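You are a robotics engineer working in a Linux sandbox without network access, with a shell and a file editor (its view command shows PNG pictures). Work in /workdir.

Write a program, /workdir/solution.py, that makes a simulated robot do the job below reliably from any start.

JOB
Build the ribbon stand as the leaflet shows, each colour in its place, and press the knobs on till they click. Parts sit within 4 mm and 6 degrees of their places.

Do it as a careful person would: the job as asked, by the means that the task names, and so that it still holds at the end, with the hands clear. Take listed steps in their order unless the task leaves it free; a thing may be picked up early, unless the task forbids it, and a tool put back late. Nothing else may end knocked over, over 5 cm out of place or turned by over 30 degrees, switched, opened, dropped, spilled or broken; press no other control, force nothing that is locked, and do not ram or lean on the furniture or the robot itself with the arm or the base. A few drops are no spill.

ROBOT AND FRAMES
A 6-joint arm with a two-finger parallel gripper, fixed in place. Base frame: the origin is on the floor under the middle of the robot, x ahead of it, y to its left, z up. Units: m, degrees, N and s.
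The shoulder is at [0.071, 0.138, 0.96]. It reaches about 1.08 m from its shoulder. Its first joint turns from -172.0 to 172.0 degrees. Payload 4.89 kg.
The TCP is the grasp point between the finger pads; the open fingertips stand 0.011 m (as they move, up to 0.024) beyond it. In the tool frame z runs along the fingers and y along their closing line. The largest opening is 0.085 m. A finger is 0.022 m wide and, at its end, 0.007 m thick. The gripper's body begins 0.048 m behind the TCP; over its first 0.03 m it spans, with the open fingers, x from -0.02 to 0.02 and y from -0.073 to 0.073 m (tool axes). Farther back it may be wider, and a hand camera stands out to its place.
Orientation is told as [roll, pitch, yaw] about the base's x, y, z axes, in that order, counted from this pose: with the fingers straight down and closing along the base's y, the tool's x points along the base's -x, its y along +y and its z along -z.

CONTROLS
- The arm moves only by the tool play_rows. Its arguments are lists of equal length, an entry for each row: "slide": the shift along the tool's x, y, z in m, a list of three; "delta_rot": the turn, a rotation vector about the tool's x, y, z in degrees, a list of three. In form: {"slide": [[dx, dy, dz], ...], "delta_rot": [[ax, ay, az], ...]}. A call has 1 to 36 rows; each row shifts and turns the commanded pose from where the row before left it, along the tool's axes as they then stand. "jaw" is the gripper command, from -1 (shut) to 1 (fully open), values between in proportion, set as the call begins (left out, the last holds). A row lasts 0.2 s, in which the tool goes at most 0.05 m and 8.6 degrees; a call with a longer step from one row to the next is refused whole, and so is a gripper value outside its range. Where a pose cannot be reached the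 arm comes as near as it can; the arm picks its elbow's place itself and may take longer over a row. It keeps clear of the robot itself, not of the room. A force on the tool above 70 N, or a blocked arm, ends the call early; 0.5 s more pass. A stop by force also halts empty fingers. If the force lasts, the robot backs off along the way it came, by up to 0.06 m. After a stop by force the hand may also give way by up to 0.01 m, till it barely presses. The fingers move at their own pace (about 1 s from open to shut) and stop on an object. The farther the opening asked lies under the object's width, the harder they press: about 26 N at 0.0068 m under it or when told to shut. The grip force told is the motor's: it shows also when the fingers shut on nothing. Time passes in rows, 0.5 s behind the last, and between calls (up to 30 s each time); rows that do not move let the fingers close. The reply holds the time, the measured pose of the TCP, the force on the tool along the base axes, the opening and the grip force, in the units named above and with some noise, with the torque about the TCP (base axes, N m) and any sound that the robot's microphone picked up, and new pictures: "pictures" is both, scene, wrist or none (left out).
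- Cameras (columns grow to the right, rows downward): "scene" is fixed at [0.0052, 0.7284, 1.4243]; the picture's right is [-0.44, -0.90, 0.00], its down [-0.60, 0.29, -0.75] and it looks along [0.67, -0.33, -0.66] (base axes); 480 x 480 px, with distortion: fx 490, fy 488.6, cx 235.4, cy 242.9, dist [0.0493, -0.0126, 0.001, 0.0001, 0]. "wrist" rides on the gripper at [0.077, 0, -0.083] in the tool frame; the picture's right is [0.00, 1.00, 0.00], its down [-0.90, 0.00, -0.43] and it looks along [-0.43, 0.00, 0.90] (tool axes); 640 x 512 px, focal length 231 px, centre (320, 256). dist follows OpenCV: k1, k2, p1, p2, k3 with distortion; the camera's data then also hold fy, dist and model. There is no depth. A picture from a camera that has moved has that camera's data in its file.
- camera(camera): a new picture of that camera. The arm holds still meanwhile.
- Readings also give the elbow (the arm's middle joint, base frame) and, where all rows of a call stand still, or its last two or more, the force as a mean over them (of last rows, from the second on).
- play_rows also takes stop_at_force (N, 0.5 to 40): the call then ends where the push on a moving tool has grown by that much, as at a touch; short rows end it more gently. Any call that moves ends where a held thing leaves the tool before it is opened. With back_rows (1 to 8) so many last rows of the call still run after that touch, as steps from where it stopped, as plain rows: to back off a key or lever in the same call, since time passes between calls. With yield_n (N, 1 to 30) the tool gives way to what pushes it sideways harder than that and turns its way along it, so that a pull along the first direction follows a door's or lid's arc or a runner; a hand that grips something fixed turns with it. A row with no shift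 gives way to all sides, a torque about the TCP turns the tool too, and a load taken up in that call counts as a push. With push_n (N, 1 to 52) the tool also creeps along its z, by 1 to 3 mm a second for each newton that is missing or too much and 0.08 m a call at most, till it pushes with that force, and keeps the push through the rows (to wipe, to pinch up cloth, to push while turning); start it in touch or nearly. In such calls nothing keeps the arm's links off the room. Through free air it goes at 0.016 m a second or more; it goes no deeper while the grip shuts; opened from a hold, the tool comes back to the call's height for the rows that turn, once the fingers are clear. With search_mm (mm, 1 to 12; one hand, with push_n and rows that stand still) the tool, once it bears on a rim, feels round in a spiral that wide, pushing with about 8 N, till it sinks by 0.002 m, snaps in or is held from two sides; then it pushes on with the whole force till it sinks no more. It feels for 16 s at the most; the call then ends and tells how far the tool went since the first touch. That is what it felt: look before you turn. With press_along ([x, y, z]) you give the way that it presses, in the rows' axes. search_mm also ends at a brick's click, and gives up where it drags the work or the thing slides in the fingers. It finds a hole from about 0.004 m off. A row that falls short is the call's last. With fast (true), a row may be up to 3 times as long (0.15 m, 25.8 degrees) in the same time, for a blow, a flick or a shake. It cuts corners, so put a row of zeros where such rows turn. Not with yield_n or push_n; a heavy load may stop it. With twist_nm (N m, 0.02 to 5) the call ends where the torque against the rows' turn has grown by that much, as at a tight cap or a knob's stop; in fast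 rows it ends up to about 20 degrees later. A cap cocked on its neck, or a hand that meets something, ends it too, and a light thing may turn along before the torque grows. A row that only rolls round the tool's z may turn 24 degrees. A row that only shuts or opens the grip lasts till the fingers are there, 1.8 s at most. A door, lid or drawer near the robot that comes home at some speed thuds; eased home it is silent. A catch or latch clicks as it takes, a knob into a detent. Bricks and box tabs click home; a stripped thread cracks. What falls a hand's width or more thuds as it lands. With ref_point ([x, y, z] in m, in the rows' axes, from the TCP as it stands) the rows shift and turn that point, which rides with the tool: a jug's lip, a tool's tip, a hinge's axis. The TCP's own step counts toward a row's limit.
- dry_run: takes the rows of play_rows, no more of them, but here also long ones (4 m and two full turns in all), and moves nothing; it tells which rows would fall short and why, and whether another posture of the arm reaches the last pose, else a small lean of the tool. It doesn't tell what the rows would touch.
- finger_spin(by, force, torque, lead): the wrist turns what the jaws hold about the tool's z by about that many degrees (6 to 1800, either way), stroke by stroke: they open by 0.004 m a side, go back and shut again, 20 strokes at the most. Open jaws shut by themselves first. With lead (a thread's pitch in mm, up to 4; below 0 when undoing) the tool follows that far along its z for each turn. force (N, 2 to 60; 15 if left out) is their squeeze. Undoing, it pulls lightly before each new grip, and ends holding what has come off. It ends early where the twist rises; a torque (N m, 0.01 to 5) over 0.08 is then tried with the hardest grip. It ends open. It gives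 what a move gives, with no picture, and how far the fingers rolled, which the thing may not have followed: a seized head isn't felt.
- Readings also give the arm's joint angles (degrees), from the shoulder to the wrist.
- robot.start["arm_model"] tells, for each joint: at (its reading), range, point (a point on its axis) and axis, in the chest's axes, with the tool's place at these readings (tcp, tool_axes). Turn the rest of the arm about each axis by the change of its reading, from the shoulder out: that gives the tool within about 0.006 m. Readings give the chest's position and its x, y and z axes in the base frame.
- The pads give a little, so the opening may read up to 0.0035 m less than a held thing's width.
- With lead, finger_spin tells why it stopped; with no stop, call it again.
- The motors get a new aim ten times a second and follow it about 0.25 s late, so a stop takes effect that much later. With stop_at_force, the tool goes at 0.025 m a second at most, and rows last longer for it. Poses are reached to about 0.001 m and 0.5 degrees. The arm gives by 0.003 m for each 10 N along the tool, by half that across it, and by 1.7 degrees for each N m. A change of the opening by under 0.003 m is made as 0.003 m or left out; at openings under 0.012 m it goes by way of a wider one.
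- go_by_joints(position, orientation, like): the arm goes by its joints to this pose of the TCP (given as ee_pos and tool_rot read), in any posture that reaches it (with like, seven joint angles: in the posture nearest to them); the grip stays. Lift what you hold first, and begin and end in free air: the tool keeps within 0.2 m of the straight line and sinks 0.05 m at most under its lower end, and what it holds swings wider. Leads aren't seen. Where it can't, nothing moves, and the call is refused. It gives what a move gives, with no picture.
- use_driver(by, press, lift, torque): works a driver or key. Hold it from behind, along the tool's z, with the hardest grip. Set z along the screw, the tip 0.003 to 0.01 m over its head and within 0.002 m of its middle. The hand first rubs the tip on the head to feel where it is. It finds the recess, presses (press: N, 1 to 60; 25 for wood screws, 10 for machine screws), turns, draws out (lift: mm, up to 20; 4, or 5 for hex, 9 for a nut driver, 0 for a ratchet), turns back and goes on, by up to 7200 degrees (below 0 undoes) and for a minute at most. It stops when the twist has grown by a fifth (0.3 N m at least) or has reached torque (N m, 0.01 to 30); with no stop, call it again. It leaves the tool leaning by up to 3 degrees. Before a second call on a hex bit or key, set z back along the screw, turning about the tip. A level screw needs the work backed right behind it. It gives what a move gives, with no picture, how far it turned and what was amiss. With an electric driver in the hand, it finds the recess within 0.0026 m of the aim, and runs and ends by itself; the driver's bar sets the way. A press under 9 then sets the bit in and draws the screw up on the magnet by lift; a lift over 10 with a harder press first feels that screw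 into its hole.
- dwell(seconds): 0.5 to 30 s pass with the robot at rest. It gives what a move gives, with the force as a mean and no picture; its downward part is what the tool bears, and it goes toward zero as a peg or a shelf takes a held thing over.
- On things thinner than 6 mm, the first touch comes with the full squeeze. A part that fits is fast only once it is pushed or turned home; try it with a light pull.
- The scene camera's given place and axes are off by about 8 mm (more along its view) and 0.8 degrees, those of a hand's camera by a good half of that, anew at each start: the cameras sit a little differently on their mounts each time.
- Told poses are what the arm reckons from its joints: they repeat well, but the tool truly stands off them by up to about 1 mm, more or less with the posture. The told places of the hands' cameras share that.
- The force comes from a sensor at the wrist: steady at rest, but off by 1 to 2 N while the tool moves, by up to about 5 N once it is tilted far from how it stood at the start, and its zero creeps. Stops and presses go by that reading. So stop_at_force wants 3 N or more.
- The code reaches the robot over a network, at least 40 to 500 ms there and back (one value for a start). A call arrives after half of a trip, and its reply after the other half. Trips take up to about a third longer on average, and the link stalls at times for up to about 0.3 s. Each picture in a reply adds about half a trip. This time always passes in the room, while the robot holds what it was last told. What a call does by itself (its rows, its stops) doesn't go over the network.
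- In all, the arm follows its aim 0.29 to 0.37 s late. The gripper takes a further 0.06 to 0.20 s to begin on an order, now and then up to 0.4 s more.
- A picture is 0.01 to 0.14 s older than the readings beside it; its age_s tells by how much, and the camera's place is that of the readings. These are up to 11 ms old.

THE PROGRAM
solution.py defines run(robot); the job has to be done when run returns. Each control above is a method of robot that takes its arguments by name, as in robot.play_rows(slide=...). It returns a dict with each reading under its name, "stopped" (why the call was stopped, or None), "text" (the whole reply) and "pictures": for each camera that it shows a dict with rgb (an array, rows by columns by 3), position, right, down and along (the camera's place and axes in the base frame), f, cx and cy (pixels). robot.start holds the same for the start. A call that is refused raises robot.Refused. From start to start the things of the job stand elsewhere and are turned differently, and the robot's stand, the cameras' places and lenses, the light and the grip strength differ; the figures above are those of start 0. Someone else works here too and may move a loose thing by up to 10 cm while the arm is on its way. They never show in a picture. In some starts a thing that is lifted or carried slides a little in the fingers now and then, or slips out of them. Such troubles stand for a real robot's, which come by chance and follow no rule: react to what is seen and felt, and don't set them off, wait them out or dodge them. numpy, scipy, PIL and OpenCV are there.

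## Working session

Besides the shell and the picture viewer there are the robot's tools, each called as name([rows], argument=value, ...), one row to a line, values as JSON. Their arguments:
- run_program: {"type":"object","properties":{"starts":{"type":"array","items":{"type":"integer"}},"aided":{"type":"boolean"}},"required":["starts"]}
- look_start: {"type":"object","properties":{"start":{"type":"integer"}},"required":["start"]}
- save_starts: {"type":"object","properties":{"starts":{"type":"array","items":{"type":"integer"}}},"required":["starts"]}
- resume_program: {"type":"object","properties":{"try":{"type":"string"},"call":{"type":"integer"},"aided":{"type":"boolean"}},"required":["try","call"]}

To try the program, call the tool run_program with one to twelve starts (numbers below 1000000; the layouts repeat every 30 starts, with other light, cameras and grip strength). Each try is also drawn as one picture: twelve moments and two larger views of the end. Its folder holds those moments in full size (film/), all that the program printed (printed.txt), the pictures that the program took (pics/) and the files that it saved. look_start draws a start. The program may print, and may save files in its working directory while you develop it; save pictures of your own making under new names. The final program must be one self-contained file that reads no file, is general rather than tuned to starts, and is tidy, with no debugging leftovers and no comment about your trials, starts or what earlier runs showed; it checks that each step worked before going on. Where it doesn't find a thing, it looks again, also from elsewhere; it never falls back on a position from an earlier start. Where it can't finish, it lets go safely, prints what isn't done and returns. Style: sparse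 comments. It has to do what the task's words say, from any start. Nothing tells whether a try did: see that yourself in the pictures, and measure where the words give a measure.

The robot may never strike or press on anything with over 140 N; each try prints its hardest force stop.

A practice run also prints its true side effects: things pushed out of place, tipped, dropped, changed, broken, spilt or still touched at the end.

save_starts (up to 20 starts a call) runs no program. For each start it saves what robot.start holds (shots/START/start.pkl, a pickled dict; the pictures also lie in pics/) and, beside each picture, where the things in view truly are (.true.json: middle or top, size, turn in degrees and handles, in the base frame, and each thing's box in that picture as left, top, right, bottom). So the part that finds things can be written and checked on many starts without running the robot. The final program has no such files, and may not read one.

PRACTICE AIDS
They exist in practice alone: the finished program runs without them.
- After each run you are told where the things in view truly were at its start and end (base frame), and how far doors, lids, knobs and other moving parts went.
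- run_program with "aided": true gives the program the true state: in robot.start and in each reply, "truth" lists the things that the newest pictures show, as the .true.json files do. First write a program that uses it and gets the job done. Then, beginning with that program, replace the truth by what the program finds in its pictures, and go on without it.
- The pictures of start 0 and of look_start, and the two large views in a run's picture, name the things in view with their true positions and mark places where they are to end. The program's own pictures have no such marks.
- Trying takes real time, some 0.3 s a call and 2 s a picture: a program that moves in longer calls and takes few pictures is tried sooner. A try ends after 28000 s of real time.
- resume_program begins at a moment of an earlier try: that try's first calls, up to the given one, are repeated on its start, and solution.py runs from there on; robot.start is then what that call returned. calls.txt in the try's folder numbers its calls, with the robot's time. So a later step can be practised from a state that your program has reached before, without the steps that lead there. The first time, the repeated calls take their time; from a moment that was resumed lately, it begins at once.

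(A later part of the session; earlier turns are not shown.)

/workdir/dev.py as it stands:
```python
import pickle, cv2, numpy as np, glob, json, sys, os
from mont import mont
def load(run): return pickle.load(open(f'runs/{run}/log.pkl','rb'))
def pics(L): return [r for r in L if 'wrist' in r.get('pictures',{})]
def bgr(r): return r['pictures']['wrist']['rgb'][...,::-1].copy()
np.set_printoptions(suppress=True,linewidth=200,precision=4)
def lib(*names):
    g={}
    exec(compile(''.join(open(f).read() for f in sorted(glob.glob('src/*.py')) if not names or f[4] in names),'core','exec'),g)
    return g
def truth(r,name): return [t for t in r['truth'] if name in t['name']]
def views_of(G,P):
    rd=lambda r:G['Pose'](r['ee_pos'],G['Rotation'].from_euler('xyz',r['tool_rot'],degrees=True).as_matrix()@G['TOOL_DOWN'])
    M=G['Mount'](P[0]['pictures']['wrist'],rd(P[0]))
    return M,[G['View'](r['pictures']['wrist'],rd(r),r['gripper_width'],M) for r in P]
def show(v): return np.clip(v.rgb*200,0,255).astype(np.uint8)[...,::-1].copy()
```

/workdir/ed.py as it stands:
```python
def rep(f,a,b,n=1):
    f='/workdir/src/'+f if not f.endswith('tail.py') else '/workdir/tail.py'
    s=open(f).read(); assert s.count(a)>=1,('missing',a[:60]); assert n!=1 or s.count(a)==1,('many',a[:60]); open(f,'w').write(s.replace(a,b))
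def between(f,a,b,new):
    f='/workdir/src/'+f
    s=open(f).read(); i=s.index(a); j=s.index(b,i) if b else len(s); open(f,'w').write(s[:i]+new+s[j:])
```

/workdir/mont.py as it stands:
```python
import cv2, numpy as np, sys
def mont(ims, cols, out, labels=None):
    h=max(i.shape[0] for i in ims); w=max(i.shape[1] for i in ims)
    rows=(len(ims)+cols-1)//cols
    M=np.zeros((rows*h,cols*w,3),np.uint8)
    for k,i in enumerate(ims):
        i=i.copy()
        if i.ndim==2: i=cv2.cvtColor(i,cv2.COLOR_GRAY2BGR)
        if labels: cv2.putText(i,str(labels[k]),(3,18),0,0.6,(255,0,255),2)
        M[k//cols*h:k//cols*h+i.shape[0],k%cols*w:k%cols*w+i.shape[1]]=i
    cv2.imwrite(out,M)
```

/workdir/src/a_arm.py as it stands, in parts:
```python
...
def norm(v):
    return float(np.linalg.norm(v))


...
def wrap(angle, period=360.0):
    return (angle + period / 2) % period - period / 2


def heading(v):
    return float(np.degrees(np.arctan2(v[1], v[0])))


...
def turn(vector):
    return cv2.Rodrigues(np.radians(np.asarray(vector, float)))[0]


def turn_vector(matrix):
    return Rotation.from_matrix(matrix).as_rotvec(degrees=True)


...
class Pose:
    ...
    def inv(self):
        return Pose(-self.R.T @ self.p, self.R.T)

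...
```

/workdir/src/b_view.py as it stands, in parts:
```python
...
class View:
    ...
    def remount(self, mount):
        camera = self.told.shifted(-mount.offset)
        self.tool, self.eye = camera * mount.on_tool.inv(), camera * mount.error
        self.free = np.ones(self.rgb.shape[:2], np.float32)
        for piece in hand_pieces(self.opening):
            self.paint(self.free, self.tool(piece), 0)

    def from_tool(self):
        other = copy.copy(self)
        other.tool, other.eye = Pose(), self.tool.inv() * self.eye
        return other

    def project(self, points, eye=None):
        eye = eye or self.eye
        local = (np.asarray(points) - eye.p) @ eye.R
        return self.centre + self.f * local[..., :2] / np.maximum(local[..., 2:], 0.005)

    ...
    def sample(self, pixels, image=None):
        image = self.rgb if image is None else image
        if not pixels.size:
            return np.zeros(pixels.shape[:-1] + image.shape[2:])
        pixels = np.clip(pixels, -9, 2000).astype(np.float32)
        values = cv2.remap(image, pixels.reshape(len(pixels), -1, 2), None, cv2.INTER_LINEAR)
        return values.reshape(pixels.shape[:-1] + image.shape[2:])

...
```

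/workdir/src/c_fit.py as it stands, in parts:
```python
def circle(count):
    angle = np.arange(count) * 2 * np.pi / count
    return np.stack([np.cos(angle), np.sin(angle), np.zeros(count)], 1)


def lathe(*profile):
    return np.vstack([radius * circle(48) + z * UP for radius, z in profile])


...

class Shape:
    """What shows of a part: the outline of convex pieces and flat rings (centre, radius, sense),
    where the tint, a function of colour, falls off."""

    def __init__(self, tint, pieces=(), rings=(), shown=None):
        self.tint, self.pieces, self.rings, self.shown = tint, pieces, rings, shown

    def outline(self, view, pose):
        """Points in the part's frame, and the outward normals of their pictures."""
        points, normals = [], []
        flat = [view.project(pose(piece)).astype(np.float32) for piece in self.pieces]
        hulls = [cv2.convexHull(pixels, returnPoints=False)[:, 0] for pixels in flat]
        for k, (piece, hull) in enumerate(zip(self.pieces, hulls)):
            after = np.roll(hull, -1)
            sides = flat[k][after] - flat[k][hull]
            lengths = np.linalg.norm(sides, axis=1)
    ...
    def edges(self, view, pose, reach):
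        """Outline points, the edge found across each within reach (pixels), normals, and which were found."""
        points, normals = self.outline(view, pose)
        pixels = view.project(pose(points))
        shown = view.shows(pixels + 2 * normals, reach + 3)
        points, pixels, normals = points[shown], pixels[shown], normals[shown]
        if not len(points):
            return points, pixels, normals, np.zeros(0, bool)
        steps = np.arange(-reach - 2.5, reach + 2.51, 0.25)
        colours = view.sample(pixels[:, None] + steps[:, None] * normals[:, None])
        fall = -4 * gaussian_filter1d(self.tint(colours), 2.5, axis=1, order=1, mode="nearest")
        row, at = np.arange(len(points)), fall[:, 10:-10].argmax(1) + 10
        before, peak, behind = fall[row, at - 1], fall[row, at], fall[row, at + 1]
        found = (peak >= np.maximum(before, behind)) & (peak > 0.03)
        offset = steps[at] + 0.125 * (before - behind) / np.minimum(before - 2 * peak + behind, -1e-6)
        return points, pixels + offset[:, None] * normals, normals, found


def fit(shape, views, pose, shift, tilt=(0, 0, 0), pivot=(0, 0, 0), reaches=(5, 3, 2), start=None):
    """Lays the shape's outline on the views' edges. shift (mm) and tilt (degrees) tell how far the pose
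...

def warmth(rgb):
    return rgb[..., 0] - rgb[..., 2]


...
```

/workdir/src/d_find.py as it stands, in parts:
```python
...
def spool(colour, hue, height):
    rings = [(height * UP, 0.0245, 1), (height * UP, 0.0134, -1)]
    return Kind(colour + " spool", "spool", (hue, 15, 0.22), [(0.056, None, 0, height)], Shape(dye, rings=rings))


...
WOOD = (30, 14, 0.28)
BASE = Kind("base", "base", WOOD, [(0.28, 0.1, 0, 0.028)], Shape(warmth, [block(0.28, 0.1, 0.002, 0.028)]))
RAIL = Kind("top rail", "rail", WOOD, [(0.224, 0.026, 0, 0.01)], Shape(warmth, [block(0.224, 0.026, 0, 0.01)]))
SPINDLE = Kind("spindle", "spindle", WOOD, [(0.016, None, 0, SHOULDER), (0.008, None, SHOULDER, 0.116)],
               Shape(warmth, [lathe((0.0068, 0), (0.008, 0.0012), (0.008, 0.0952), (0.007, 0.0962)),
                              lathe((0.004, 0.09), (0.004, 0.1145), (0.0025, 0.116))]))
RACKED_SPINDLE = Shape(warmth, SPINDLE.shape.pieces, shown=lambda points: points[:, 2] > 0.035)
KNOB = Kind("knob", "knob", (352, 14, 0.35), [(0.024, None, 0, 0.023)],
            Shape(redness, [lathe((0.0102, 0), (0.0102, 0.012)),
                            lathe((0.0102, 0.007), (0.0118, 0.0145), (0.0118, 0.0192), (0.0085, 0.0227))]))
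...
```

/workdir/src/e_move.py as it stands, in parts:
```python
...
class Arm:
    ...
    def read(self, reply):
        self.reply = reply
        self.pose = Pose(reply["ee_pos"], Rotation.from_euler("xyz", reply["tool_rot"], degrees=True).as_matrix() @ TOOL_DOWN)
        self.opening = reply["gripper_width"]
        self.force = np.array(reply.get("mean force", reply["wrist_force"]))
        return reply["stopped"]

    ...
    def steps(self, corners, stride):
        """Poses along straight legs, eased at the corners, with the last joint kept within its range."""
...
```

```bash
cd /workdir && cut -c1-300 runs/008_start15/trace.txt | tail -32 | head -16; echo; cut -c1-300 runs/008_start0/trace.txt | tail -28 | head -12; grep -h "measure_hold" runs/008_start15/trace.txt | cut -c1-90; python3 - <<'E'
from dev import *
L=load('008_start6')
print(L[134].keys()); print(L[134]['text']); print({k:v for k,v in L[134].items() if k not in('pictures','truth','text','call')})
print(L[29]['text'])
print(L[0].keys())
for t in L[0]['truth']: print(t)
E
```

```text
  #108 t363.6 n14 {'stop_at_force': 6, 'pictures': 'wrist', 'jaw': 0.65} [0.7737, 0.4495, 0.7653] [0.0, 0.0, 20.1] F [-0.26, -0.24, 0.21] w 0.0704 
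    fit track 0.97 moved [ 0.1 -0.2 -0.1] [0. 0. 0.] -> [773.7 448.7 740.8] z[0. 0. 1.] yaw0.0
  #109 t365.8 n4 {'jaw': -1.0} [0.7737, 0.4496, 0.7656] [-0.1, 0.0, 20.1] F [-0.38, -0.33, 1.58] w 0.0558 
  #110 t367.6 n5 {'pictures': 'wrist'} [0.7736, 0.4492, 0.7947] [0.0, 0.0, 20.1] F [-0.51, -0.35, 0.05] w 0.0558 
    fit measure_hold 0.96 moved [0.  0.6 0.2] [-0.  -0.1  0. ] -> [ 0.3 -0.1 24.7] z[ 0.001 -0.    -1.   ] yaw-159.9
PLACE [ 0.  0. 72.] z[0. 0. 1.] yaw0.0
  #111 t369.5 n15 {'pictures': 'wrist'} [0.7609, 0.4566, 0.8926] [0.1, 0.0, 15.8] F [0.1, -0.5, 0.4] w 0.0258 heard: thud | stopped in row 6: the held thing left the tool; the commanded pose is now the measured one
SETBACK the pink spool slipped out
Traceback (most recent call last):
  File "solution.py", line 1004, in run
    _run(spy)
    ~~~~^^^^^
  File "solution.py", line 952, in run
    Job(robot).build()
    ~~~~~~~~~~~~~~~~^^
  File "solution.py", line 947, in build

PICK ('orange spool', '[807.8 207.1 740.6] z[0. 0. 1.] yaw0.0') [-88.   0.  61.] z[0. 0. 1.] yaw0.0
  #73 t271.5 n11 {'pictures': 'wrist', 'jaw': 1.0} [0.8077, 0.2061, 0.8323] [0.0, -0.1, 9.8] F [0.88, 0.07, -0.03] w 0.0847 
    fit track 0.97 moved [ 0.2 -0.5  0. ] [0. 0. 0.] -> [807.9 206.7 740.7] z[0. 0. 1.] yaw0.0
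  #74 t275.7 n15 {'stop_at_force': 6, 'pictures': 'wrist', 'jaw': 0.65} [0.8081, 0.2074, 0.7729] [0.0, -0.1, 9.8] F [0.67, 0.32, 0.5] w 0.07 
    fit track 0.0 moved [0. 0. 0.] [0. 0. 0.] -> [807.9 206.7 740.6] z[0. 0. 1.] yaw0.0
  #75 t278.6 n4 {'jaw': -1.0} [0.808, 0.2068, 0.7721] [0.1, -0.1, 9.8] F [0.71, -0.02, 0.23] w 0.0 
SETBACK the orange spool slipped out
Traceback (most recent call last):
  File "solution.py", line 1004, in run
    _run(spy)
    ~~~~^^^^^
  File "solution.py", line 952, in run
    fit measure_hold 0.36 moved [-0.1  0.6  0.2] [-0.3  0.1 -0. ] -> [-0.2 -0.1 81.7] z[ 0
dict_keys(['stopped', 'text', 't', 'ee_pos', 'tool_rot', 'wrist_force', 'mean force', 'moment', 'gripper_width', 'finger_force', 'joint angles', 'elbow', "joints allow a turn about the tool's z of", 'chest position', 'chest axes', 'heard', 'truth', 'pictures', 'call'])
t: 467.6
ee_pos: [0.5883, 0.414, 0.8773]
tool_rot: [-0.2, -1.2, 37.6]
wrist_force: [-0.9, 0.6, 25.9]
mean force: [-1.19, 0.06, 19.71]
moment: [-0.15, 0.12, 0.01]
gripper_width: 0.0238
finger_force: 43.2
joint angles: [26.6, 31.2, 0.0, 90.6, 123.0, 90.0, -11.0]
elbow: [0.2541, 0.1051, 1.324]
joints allow a turn about the tool's z of: [180.0, -160.0]
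chest position: [-0.0004, -0.0004, 0.9599]
chest axes: [[1.0, 0.0, 0.0005], [0.0, 1.0, 0.0004], [-0.0005, -0.0004, 1.0]]
heard: snap
{'stopped': None, 't': 467.6, 'ee_pos': [0.5883, 0.414, 0.8773], 'tool_rot': [-0.2, -1.2, 37.6], 'wrist_force': [-0.9, 0.6, 25.9], 'mean force': [-1.19, 0.06, 19.71], 'moment': [-0.15, 0.12, 0.01], 'gripper_width': 0.0238, 'finger_force': 43.2, 'joint angles': [26.6, 31.2, 0.0, 90.6, 123.0, 90.0, -11.0], 'elbow': [0.2541, 0.1051, 1.324], "joints allow a turn about the tool's z of": [180.0, -160.0], 'chest position': [-0.0004, -0.0004, 0.9599], 'chest axes': [[1.0, 0.0, 0.0005], [0.0, 1.0, 0.0004], [-0.0005, -0.0004, 1.0]], 'heard': 'snap'}
t: 110.8
ee_pos: [0.6418, 0.3454, 0.8256]
tool_rot: [0.0, 0.2, 37.5]
wrist_force: [0.3, -0.1, 2.0]
mean force: [-1.46, -0.75, 6.62]
moment: [-0.04, 0.05, 0.02]
gripper_width: 0.0155
finger_force: 43.9
joint angles: [19.3, 36.1, 0.0, 90.8, 126.8, 90.0, -18.2]
elbow: [0.2941, 0.0889, 1.3029]
joints allow a turn about the tool's z of: [190.0, -150.0]
the tool went since the first touch: [-0.0002, -0.0005, -0.0222]
chest position: [0.0001, -0.0001, 0.9599]
chest axes: [[1.0, 0.0, 0.0], [0.0, 1.0, 0.0], [0.0, 0.0, 1.0]]
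stopped in row 6: it sank and bears again, or is held from two sides; the commanded pose is now the measured one
dict_keys(['stopped', 'text', 't', 'ee_pos', 'tool_rot', 'wrist_force', 'moment', 'gripper_width', 'finger_force', 'joint angles', 'elbow', 'chest position', 'chest axes', 'truth', 'pictures', 'arm_model'])
{'name': 'ribbon stand base', 'centre': [0.641, 0.345, 0.754], 'size': [0.28, 0.1, 0.028], 'yaw': -53.0, 'tilt': 0, 'foot_top_z': [0.74, 0.768]}
{'name': 'spindle', 'centre': [0.435, 0.668, 0.798], 'size': [0.016, 0.016, 0.116], 'yaw': -45.0, 'tilt': 0, 'foot_top_z': [0.74, 0.856]}
{'name': 'spindle', 'centre': [0.474, 0.63, 0.798], 'size': [0.016, 0.016, 0.116], 'yaw': -45.0, 'tilt': 0, 'foot_top_z': [0.74, 0.856]}
{'name': 'spindle', 'centre': [0.512, 0.591, 0.798], 'size': [0.016, 0.016, 0.116], 'yaw': -45.0, 'tilt': 0, 'foot_top_z': [0.74, 0.856]}
{'name': 'red ribbon spool', 'centre': [0.934, -0.004, 0.756], 'size': [0.056, 0.056, 0.033], 'yaw': -119.0, 'tilt': 0, 'foot_top_z': [0.74, 0.773]}
{'name': 'orange ribbon spool', 'centre': [0.804, 0.054, 0.756], 'size': [0.056, 0.056, 0.033], 'yaw': -108.0, 'tilt': 0, 'foot_top_z': [0.74, 0.773]}
{'name': 'green ribbon spool', 'centre': [0.862, -0.078, 0.751], 'size': [0.056, 0.056, 0.022], 'yaw': 73.0, 'tilt': 0, 'foot_top_z': [0.74, 0.762]}
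{'name': 'yellow ribbon spool', 'centre': [0.843, 0.146, 0.751], 'size': [0.056, 0.056, 0.022], 'yaw': 22.0, 'tilt': 0, 'foot_top_z': [0.74, 0.762]}
{'name': 'pink ribbon spool', 'centre': [0.564, 0.24, 0.751], 'size': [0.056, 0.056, 0.022], 'yaw': 102.0, 'tilt': 0, 'foot_top_z': [0.74, 0.762]}
{'name': 'blue ribbon spool', 'centre': [0.981, 0.143, 0.756], 'size': [0.056, 0.056, 0.033], 'yaw': 47.0, 'tilt': 0, 'foot_top_z': [0.74, 0.773]}
{'name': 'purple ribbon spool', 'centre': [0.642, 0.136, 0.756], 'size': [0.056, 0.056, 0.033], 'yaw': 146.0, 'tilt': 0, 'foot_top_z': [0.74, 0.773]}
{'name': 'top rail', 'centre': [0.389, 0.545, 0.759], 'size': [0.224, 0.026, 0.01], 'yaw': -45.0, 'tilt': 0, 'foot_top_z': [0.754, 0.764]}
{'name': 'knob', 'centre': [0.653, 0.488, 0.751], 'size': [0.024, 0.024, 0.023], 'yaw': -53.0, 'tilt': 0, 'foot_top_z': [0.74, 0.763]}
{'name': 'knob', 'centre': [0.629, 0.533, 0.751], 'size': [0.024, 0.024, 0.023], 'yaw': -85.0, 'tilt': 0, 'foot_top_z': [0.74, 0.763]}
{'name': 'knob', 'centre': [0.429, 0.365, 0.751], 'size': [0.024, 0.024, 0.023], 'yaw': -39.0, 'tilt': 0, 'foot_top_z': [0.74, 0.763]}
```

```bash
cd /workdir && cat mont.py && python3 - <<'E'
from dev import *
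L=load('008_start6')
mont([bgr(L[i]) for i in (22,23,25,26,27,32)],3,'v/a.png',[str(i) for i in (22,23,25,26,27,32)])
E
```

```text
import cv2, numpy as np, sys
def mont(ims, cols, out, labels=None):
    h=max(i.shape[0] for i in ims); w=max(i.shape[1] for i in ims)
    rows=(len(ims)+cols-1)//cols
    M=np.zeros((rows*h,cols*w,3),np.uint8)
    for k,i in enumerate(ims):
        i=i.copy()
        if i.ndim==2: i=cv2.cvtColor(i,cv2.COLOR_GRAY2BGR)
        if labels: cv2.putText(i,str(labels[k]),(3,18),0,0.6,(255,0,255),2)
        M[k//cols*h:k//cols*h+i.shape[0],k%cols*w:k%cols*w+i.shape[1]]=i
    cv2.imwrite(out,M)
```

View /workdir/v/a.png

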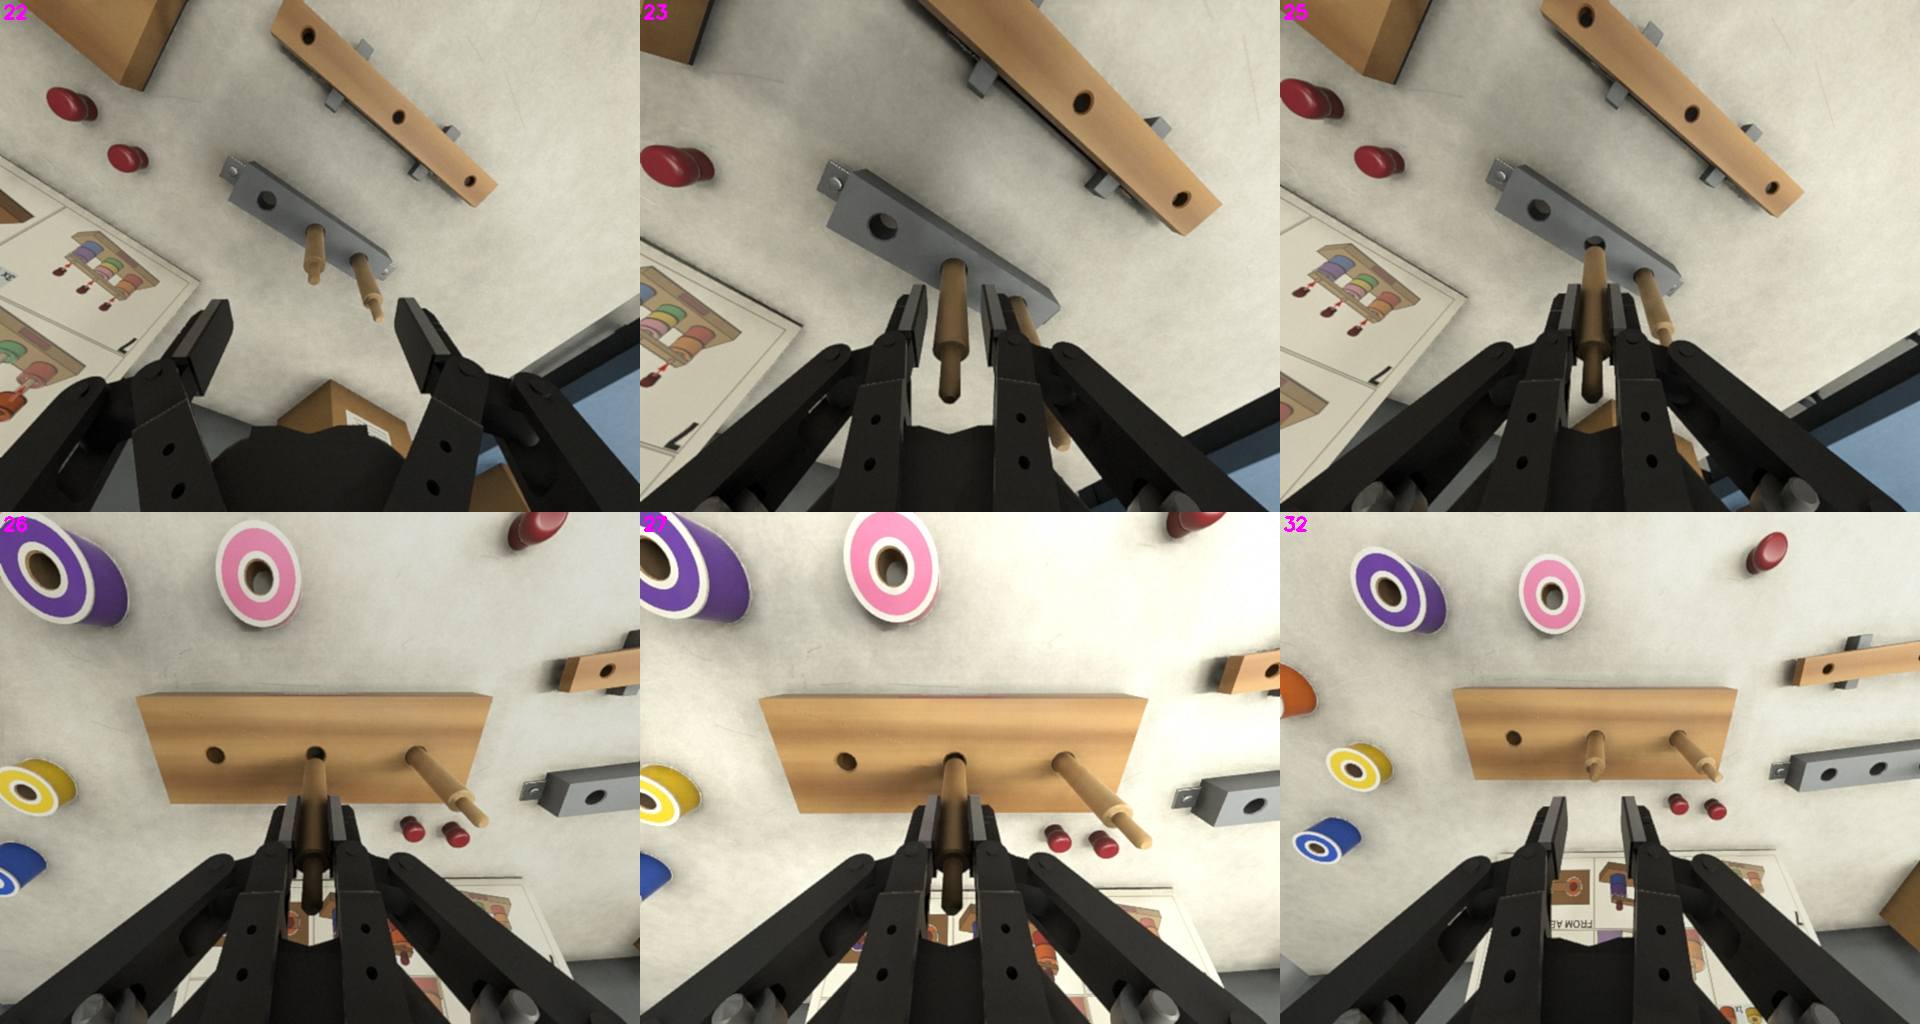

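```bash
cd /workdir && cp -r src old/src_v1 && cat >> dev.py <<'E'
def calibrated(G,run,n=10):
    L=load(run); idx=[i for i,r in enumerate(L) if 'wrist' in r.get('pictures',{}) and 'ee_pos' in r]
    M,V=views_of(G,[L[i] for i in idx])
    T=G['calibrate'](M,V[1:1+n],0.74)
    for v in V: v.remount(M)
    return L,M,dict(zip(idx,V)),T
def draw(G,v,shape,pose,zoom=3,reach=2,pad=25):
    pts,pix,nor,found=shape.edges(v,pose,reach)
    pr=v.project(pose(pts))
    if not len(pr): return show(v)[:200,:200]
    lo=np.maximum(pr.min(0)-pad,0).astype(int); hi=(pr.max(0)+pad).astype(int)
    im=cv2.resize(show(v)[lo[1]:hi[1],lo[0]:hi[0]],None,fx=zoom,fy=zoom,interpolation=cv2.INTER_CUBIC)
    for a,b,n,f in zip(pr,pix,nor,found):
        ok=f and abs((a-b)@n)<1
        cv2.circle(im,tuple(np.round((a-lo+0.5)*zoom-0.5).astype(int).tolist()),1,(0,255,0) if ok else (255,0,0),-1)
        if f: cv2.circle(im,tuple(np.round((b-lo+0.5)*zoom-0.5).astype(int).tolist()),0,(0,0,255),-1)
    return im
E
python3 - <<'E'
from ed import *
between('c_fit.py','class Shape:','    def outline','''class Shape:
    """What shows of a part in its colour: the outline of convex pieces, less what shown() rules out, and
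    rings on its top or bottom face, as (centre, radius, 1 if the colour lies inside or else -1)."""

    def __init__(self, colour, pieces=(), rings=(), shown=None):
        self.colour, self.pieces, self.rings, self.shown = colour, pieces, rings, shown

''')
between('c_fit.py','        steps = np.arange(-reach - 2.5','        offset = steps[at]','''        steps = np.arange(-reach - 2.5, reach + 2.51, 0.25)
        colours = view.sample(pixels[:, None] + steps[:, None] * normals[:, None])
        change = 4 * np.linalg.norm(gaussian_filter1d(colours, 2.5, axis=1, order=1, mode="nearest"), axis=2)
        own = likeness(gaussian_filter1d(colours, 2, axis=1, mode="nearest"), *self.colour)
        crest = change[:, 10:-10] * (change[:, 10:-10] >= np.maximum(change[:, 9:-11], change[:, 11:-9]))
        score = np.sqrt(crest) * (crest > 0.025) * own[:, 2:-18] * (1 - 0.6 * own[:, 15:-5])
        row, at = np.arange(len(points)), score.argmax(1) + 10
        before, peak, behind = change[row, at - 1], change[row, at], change[row, at + 1]
        found = score.max(1) > 0.05
''')
between('c_fit.py','def warmth','def dye','''def likeness(rgb, hue, width, saturation):
    h, s, _ = np.moveaxis(cv2.cvtColor(rgb, cv2.COLOR_RGB2HSV), -1, 0)
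    return np.clip(2.5 - 2 * np.abs(wrap(h - hue)) / (1.2 * width), 0, 1) * np.clip(2 * s / saturation - 1.2, 0, 1)


''')
s=open('src/d_find.py').read()
s=s.replace('Shape(warmth','Shape(WOOD').replace('Shape(redness','Shape((352, 14, 0.35)').replace('Shape(dye','Shape((hue, 15, 0.22)')
open('src/d_find.py','w').write(s)
E
cat > e9.py <<'E'
from dev import *
import time
G=lib(); globals().update(G)
for run in ('008_start6','008_start15','008_start0'):
    t=time.time(); L,M,V,T=calibrated(G,run)
    print(run,T,M.error.p*1e3,turn_vector(M.error.R),time.time()-t)
    b=truth(L[0],'base')[0]; base=Pose([*b['centre'][:2],T],turn([0,0,b['yaw']]))
    closes=[i for i,r in enumerate(L) if i and r['call'][1].get('jaw')==-1][:3]
    ims=[]
    for c in closes:
        sp=Pose([*L[c]['ee_pos'][:2],T])
        p1,m1=fit(RACKED_SPINDLE,[V[c-2]],sp,(5,5,0.3),(0.3,0.3,0),reaches=(7,4,2))
        p2,m2=fit(RACKED_SPINDLE,[V[c-1]],p1,(5,5,0.3),(0.3,0.3,0),reaches=(7,4,2))
        print(' hover',round(m1,2),p1.p*1e3,'grasp',round(m2,2),p2.p*1e3)
        hold=V[c-1].tool.inv()*p2
        for k in (c+1,c+2,c+3):
            h,m=fit(SPINDLE.shape,[V[k].from_tool()],hold,(2,0.7,2),(0.5,2,0),pivot=hold.inv()([0,0,0.01]),reaches=(7,4,2))
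            print('    hold',round(m,2),((h.p-hold.p)*1e3).round(1),turn_vector(h.R@hold.R.T).round(1),end='')
            if k>c+1:
                pb,mb=fit(BASE.shape,[V[k]],base,(5,5,0.7),(0,0,2),reaches=(9,4,2)); print('   base',round(mb,2),(pb.p*1e3).round(1),round(heading(pb.R[:,0]),1),end='')
            print()
            if k<c+3: ims.append(draw(G,V[k].from_tool(),SPINDLE.shape,hold,4))
    mont(ims,6,f'v/{run}.png')
E
python3 e9.py; grep -m3 -n "" runs/008_start6/printed.txt
```

```text
008_start6 0.7399966136807471 [ 2.7456 -0.2682 -2.165 ] [-0.0531  0.3756  0.3024] 2.4740569591522217
 hover 0.89 [511.5794 590.7137 739.9911] grasp 0.88 [511.7412 590.7796 739.9274]
    hold 0.91 [-0.2 -0.1  0.9] [ 0.2  0.4 -0. ]
    hold 0.84 [-0.1 -0.1  0.7] [ 0.1  0.3 -0. ]   base 0.8 [641.1 344.7 739.8] -52.7
    hold 0.83 [ 0.  -0.1  0.7] [0.1 0.5 0. ]   base 0.81 [640.9 344.9 739.9] -52.7
 hover 0.89 [472.69   629.1922 739.9935] grasp 0.93 [473.0737 629.0717 739.8991]
    hold 0.79 [-0.2  0.7  1.2] [0.1 0.7 0. ]
    hold 0.72 [2.4 0.6 1.2] [ 0.1  2.2 -0. ]   base 0.78 [640.9 344.7 740.3] -52.7
    hold 0.86 [4.5 0.7 1.1] [0.  3.4 0. ]   base 0.71 [640.9 344.7 740. ] -52.7
 hover 0.89 [433.6839 668.0702 739.9973] grasp 0.94 [433.7977 667.8724 739.9146]
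    hold 0.83 [-0.3  0.1  1. ] [0.3 0.5 0. ]
    hold 0.96 [-0.3  0.2  0.9] [ 0.2  0.4 -0. ]   base 0.83 [640.9 344.8 739.8] -52.7
    hold 0.96 [-0.3  0.2  0.9] [ 0.2  0.4 -0. ]   base 0.63 [641.2 345.  740. ] -52.9
008_start15 0.7408809764144298 [-2.794   1.2863 -0.7305] [0.0993 0.566  0.3694] 1.9716517925262451
 hover 0.78 [548.1742 696.5779 740.8695] grasp 0.88 [548.2984 696.5688 740.8045]
    hold 0.59 [-0.3  0.9  1. ] [-0.3  0.3  0. ]
    hold 0.93 [-0.   0.6  0.6] [-0.1  0.2 -0. ]   base 0.78 [661.8 517.1 740.8] 43.2
    hold 0.94 [-0.   0.5  0.7] [-0.1  0.3 -0. ]   base 0.79 [661.8 517.3 740.8] 43.2
 hover 0.77 [509.2951 735.2516 740.8801] grasp 0.84 [509.358  735.3871 740.8079]
    hold 0.52 [-0.4  0.   1.1] [-0.1  0.3 -0. ]
    hold 0.96 [-0.3 -0.4  0.7] [0.1 0.2 0. ]   base 0.83 [661.8 517.4 740.7] 43.1
    hold 0.94 [-0.2 -0.5  0.6] [ 0.2  0.2 -0. ]   base 0.62 [660.5 518.5 741. ] 43.8
 hover 0.89 [470.4312 774.6388 740.8827] grasp 0.94 [470.5744 774.577  740.8378]
    hold 0.85 [-0.1  0.2  0.5] [0.1 0.1 0. ]
    hold 0.91 [-0.2  0.   0.5] [ 0.2 -0.   0. ]   base 0.84 [661.8 517.5 740.6] 43.1
    hold 0.96 [-0.2  0.   0.4] [ 0.2 -0.1  0. ]   base 0.84 [661.6 517.4 740.8] 43.1
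008_start0 0.7406417154402035 [  7.5672   3.3239 -10.7131] [ 0.0738 -0.3759 -0.0342] 1.0686416625976562
 hover 0.87 [617.6192 697.174  740.6406] grasp 0.88 [617.789  697.2094 740.6252]
    hold 0.91 [-0.2 -0.1  0.1] [-0.2 -0.1  0. ]
    hold 0.83 [-0.3 -0.2  0.2] [-0.1 -0.   0. ]   base 0.83 [756.2 492.9 740.6] -60.3
    hold 0.93 [-0.2 -0.2  0.3] [-0.1 -0.   0. ]   base 0.79 [755.3 492.4 740.4] -59.8
 hover 0.86 [578.9904 735.6944 740.6383] grasp 0.85 [579.5407 736.4726 740.6131]
    hold 0.75 [0.1 0.3 0.2] [ 0.2  0.2 -0. ]
    hold 0.78 [0.1 0.3 0.2] [0.1 0.2 0. ]   base 0.78 [755.1 492.6 740.6] -59.8
    hold 0.71 [0.2 0.3 0.2] [ 0.1  0.2 -0. ]   base 0.75 [754.9 492.6 740.7] -59.7
 hover 0.89 [539.9939 774.6564 740.6457] grasp 0.85 [540.1263 774.6738 740.6314]
    hold 0.9 [-0.2 -0.3  0.1] [-0.1 -0.1  0. ]
    hold 0.85 [-0.2 -0.4  0.1] [-0.1 -0.2 -0. ]   base 0.76 [755.1 492.4 741. ] -59.8
    hold 0.9 [-0.1 -0.4  0. ] [-0.  -0.1  0. ]   base 0.73 [755.2 492.6 740.9] -59.9
1:setbacks 0 cpu 12
```

View /workdir/v/008_start6.png

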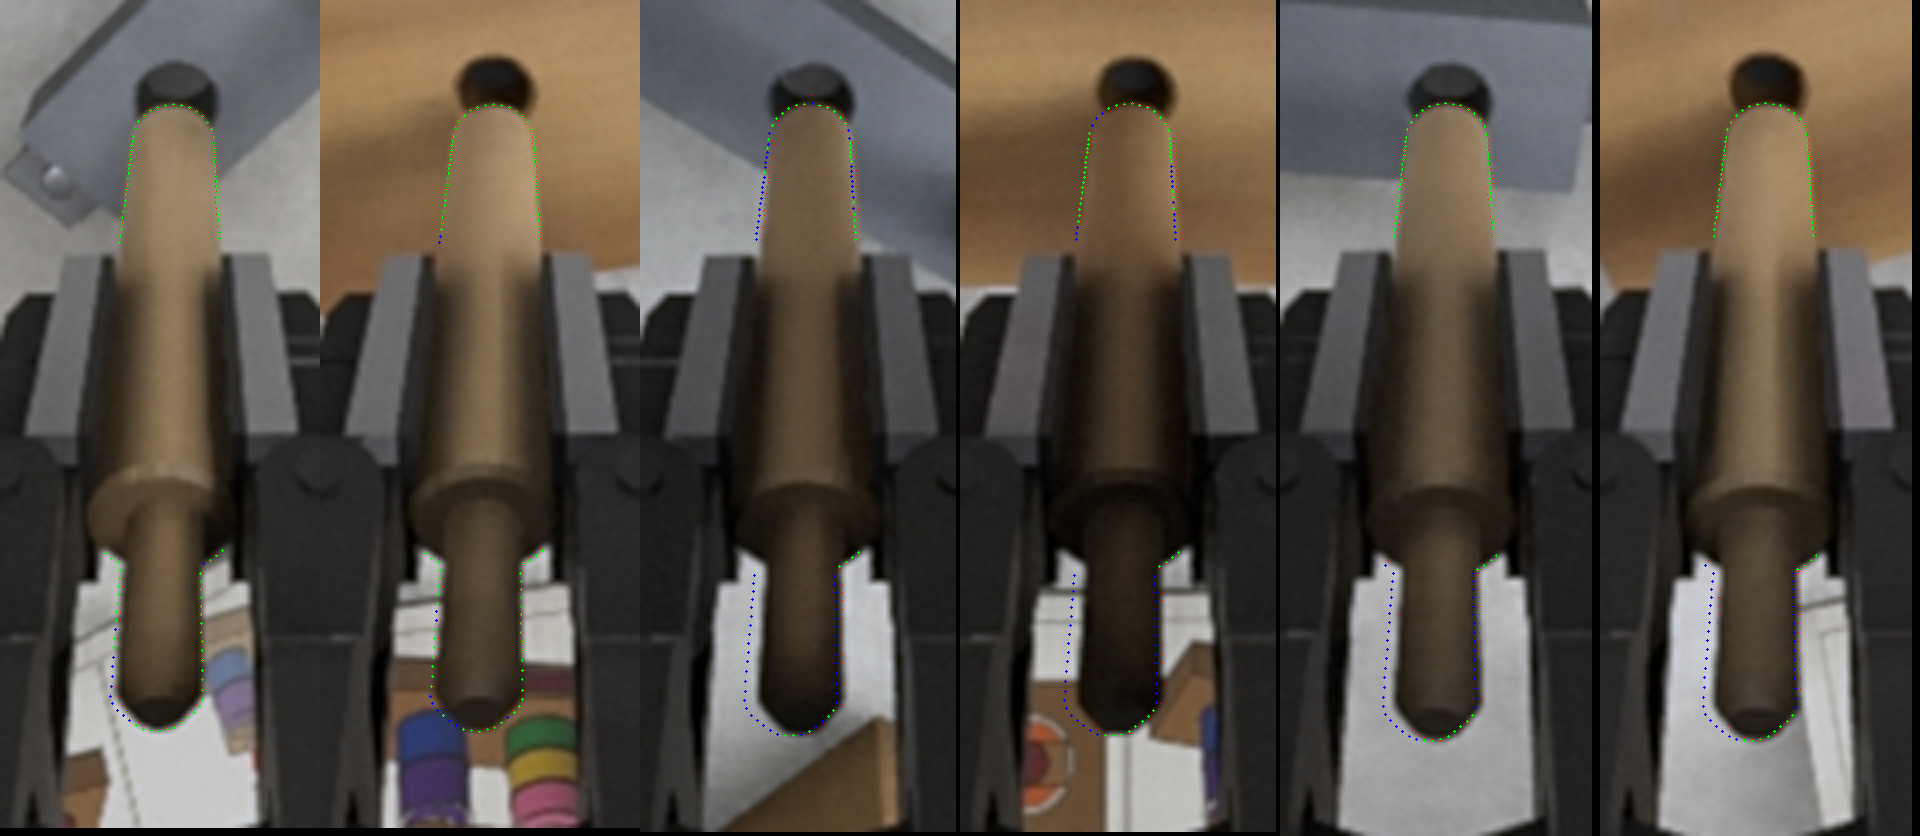

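```bash
cd /workdir && cat > e10.py <<'E'
from dev import *
G=lib(); globals().update(G)
D=[];ims=[]
for run in ('008_start6','008_start15','008_start0'):
    L,M,V,T=calibrated(G,run)
    b=truth(L[0],'base')[0]; base=Pose([*b['centre'][:2],T],turn([0,0,b['yaw']]))
    closes=[i for i,r in enumerate(L) if i and r['call'][1].get('jaw')==-1][:3]
    for c in closes:
        D.append(([V[c-2],V[c-1]],Pose([*L[c]['ee_pos'][:2],T])))
    k=closes[{'008_start6':2,'008_start15':1,'008_start0':0}[run]]+3
    pb,mb=fit(BASE.shape,[V[k]],base,(5,5,0.7),(0,0,2),reaches=(9,4,2))
    ims.append(draw(G,V[k],BASE.shape,pb,3,4,15))
mont(ims,1,'v/a.png')
for r,z0,top in itertools.product((0.0018,0.0024),(0.1125,0.1135,0.1142),(0.1155,0.116,0.1165)):
    sh=Shape(WOOD,[SPINDLE.shape.pieces[0],lathe((0.004,0.09),(0.004,z0),(r,top))],shown=RACKED_SPINDLE.shown)
    e=[]
    for vs,sp in D:
        p,m=fit(sh,vs,sp,(5,5,0.1),(0.1,0.1,0),reaches=(7,4,2))
        pts,pix,nor,f=sh.edges(vs[1],p,2); d=((vs[1].project(p(pts))-pix)*nor).sum(1)[f&(pts[:,2]>0.111)]
        e+=list(d)
    e=np.array(e); print(r,z0,top,len(e),np.mean(e).round(2),np.mean(np.minimum(abs(e),1)).round(3))
E
python3 e10.py
```

```text
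0.0018 0.1125 0.1155 145 -0.42 0.491
0.0018 0.1125 0.116 150 -0.4 0.521
0.0018 0.1125 0.1165 162 -0.5 0.561
0.0018 0.1135 0.1155 147 -0.45 0.5
0.0018 0.1135 0.116 156 -0.05 0.269
0.0018 0.1135 0.1165 162 0.02 0.35
0.0018 0.1142 0.1155 146 -0.05 0.462
0.0018 0.1142 0.116 159 -0.04 0.501
0.0018 0.1142 0.1165 163 0.23 0.313
0.0024 0.1125 0.1155 153 -0.26 0.394
0.0024 0.1125 0.116 161 -0.31 0.462
0.0024 0.1125 0.1165 167 0.06 0.646
0.0024 0.1135 0.1155 152 -0.0 0.235
0.0024 0.1135 0.116 161 0.07 0.27
0.0024 0.1135 0.1165 169 0.39 0.493
0.0024 0.1142 0.1155 157 -0.09 0.511
0.0024 0.1142 0.116 162 0.25 0.306
0.0024 0.1142 0.1165 169 0.5 0.509
```

View /workdir/v/a.png

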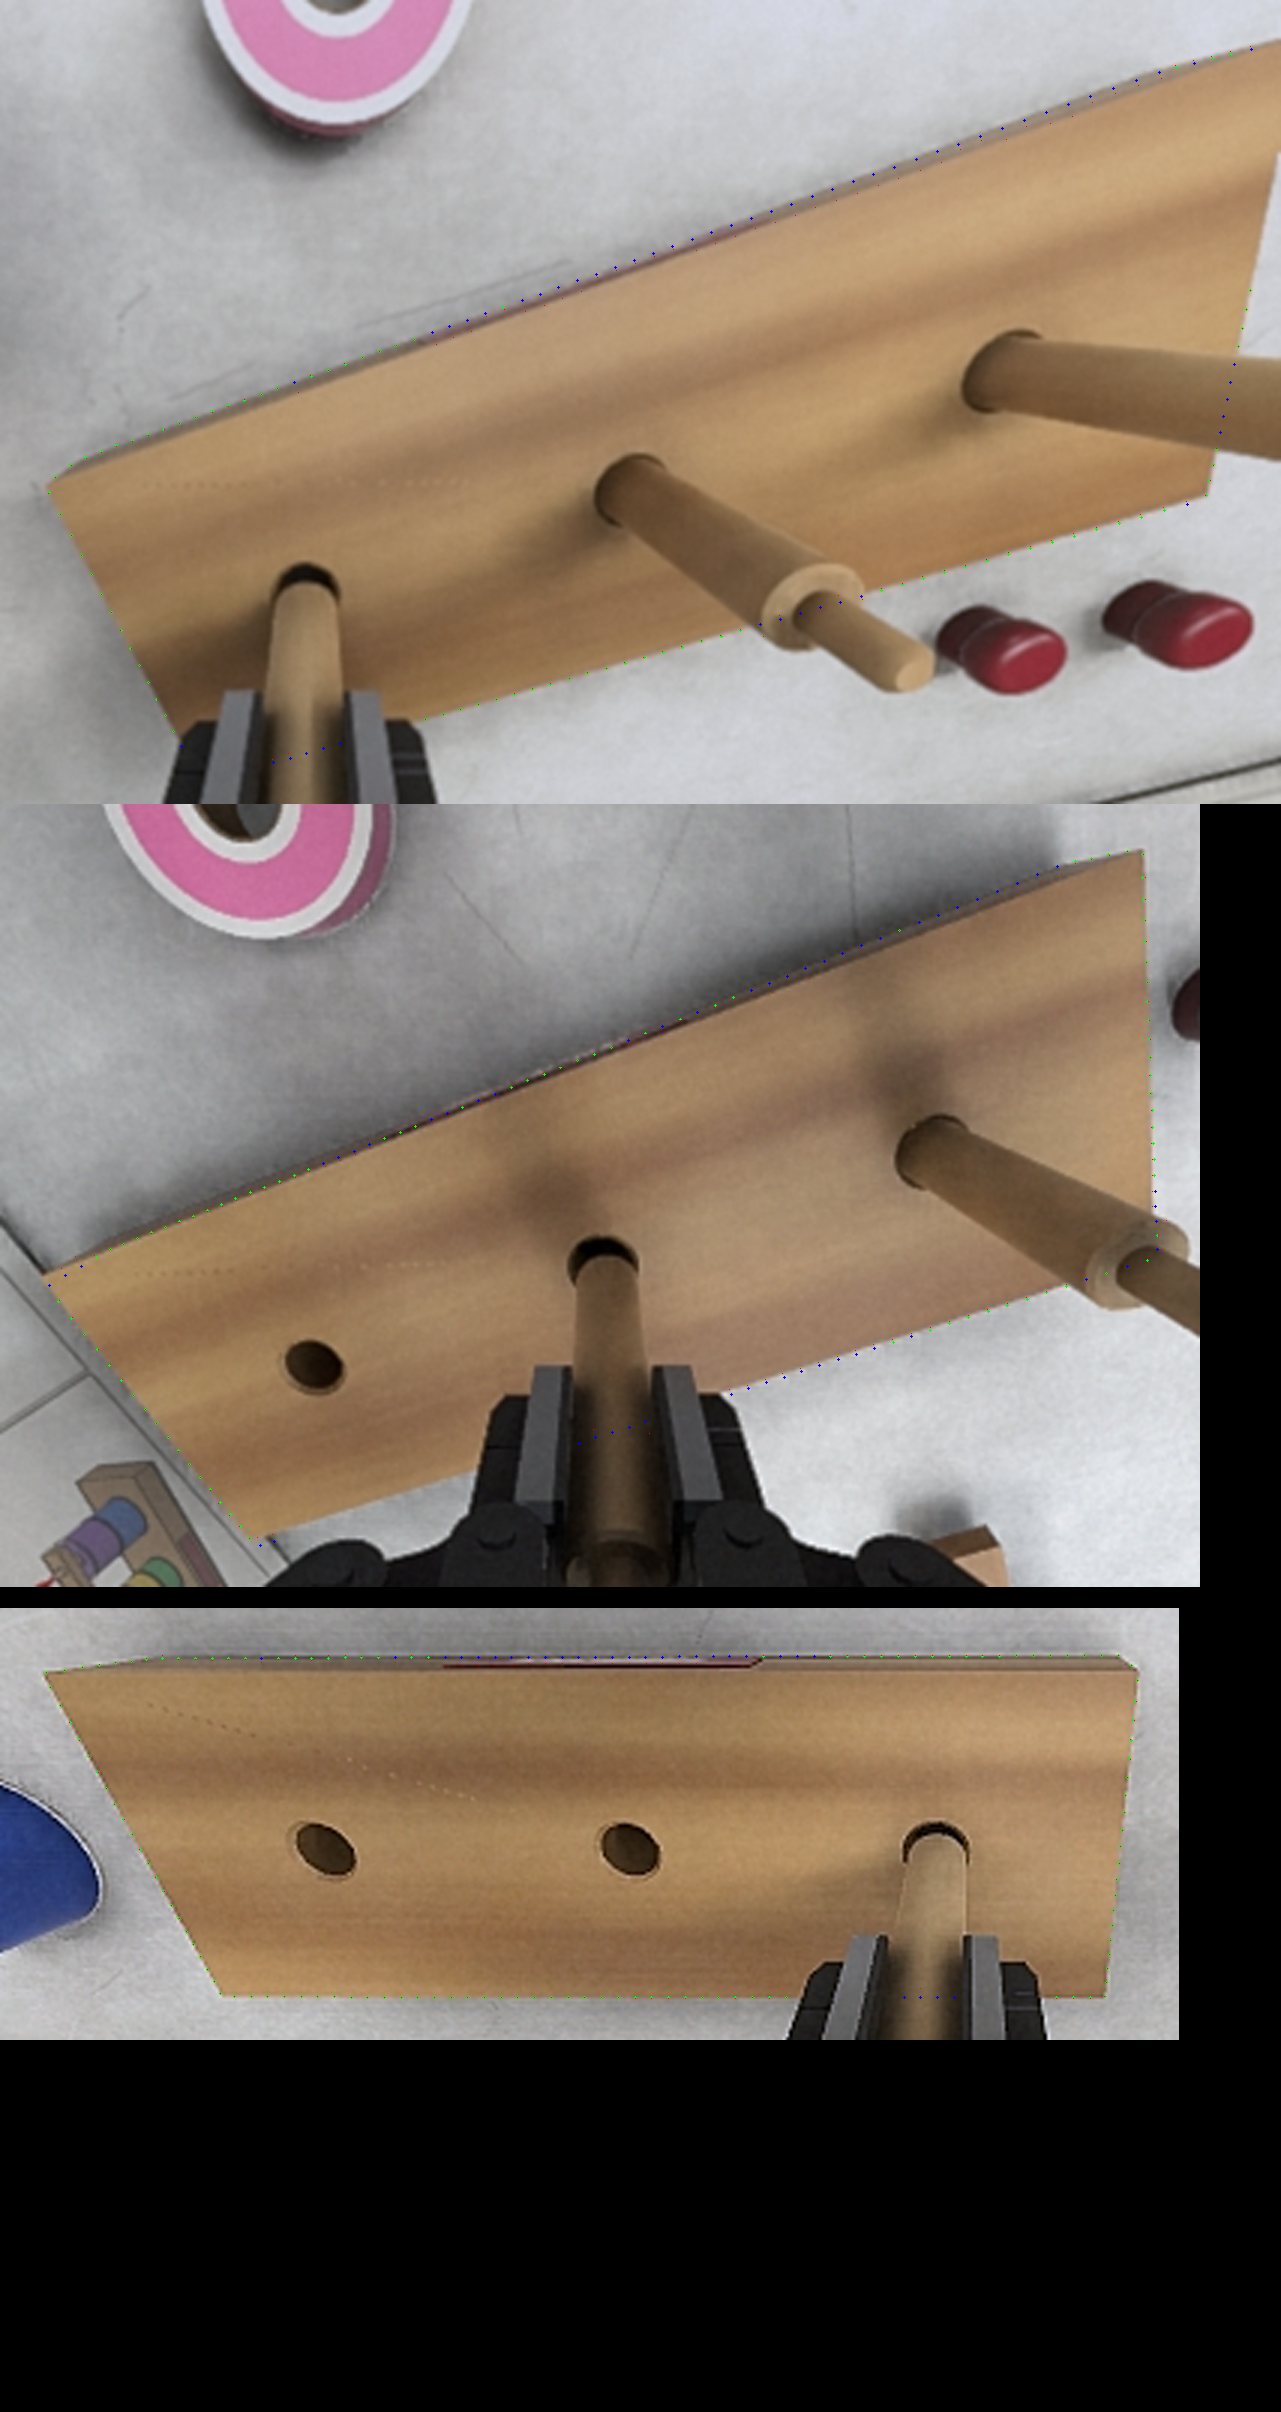

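```bash
cd /workdir && python3 - <<'E'
from dev import *
ims=[cv2.imread(glob.glob(f'shots/{s}/pics/*scene.png')[0]) for s in (1,4,9,13)]
L=load('008_start6')
ims+=[cv2.resize(bgr(L[i]),(480,384)) for i in (1,2,3,4)]
mont(ims,4,'v/a.png')
E
ls runs/008_start6/film
```

```text
00_0s.png
01_32s.png
02_56s.png
03_82s.png
04_117s.png
05_158s.png
06_192s.png
07_260s.png
08_328s.png
09_410s.png
10_482s.png
11_539s.png
```

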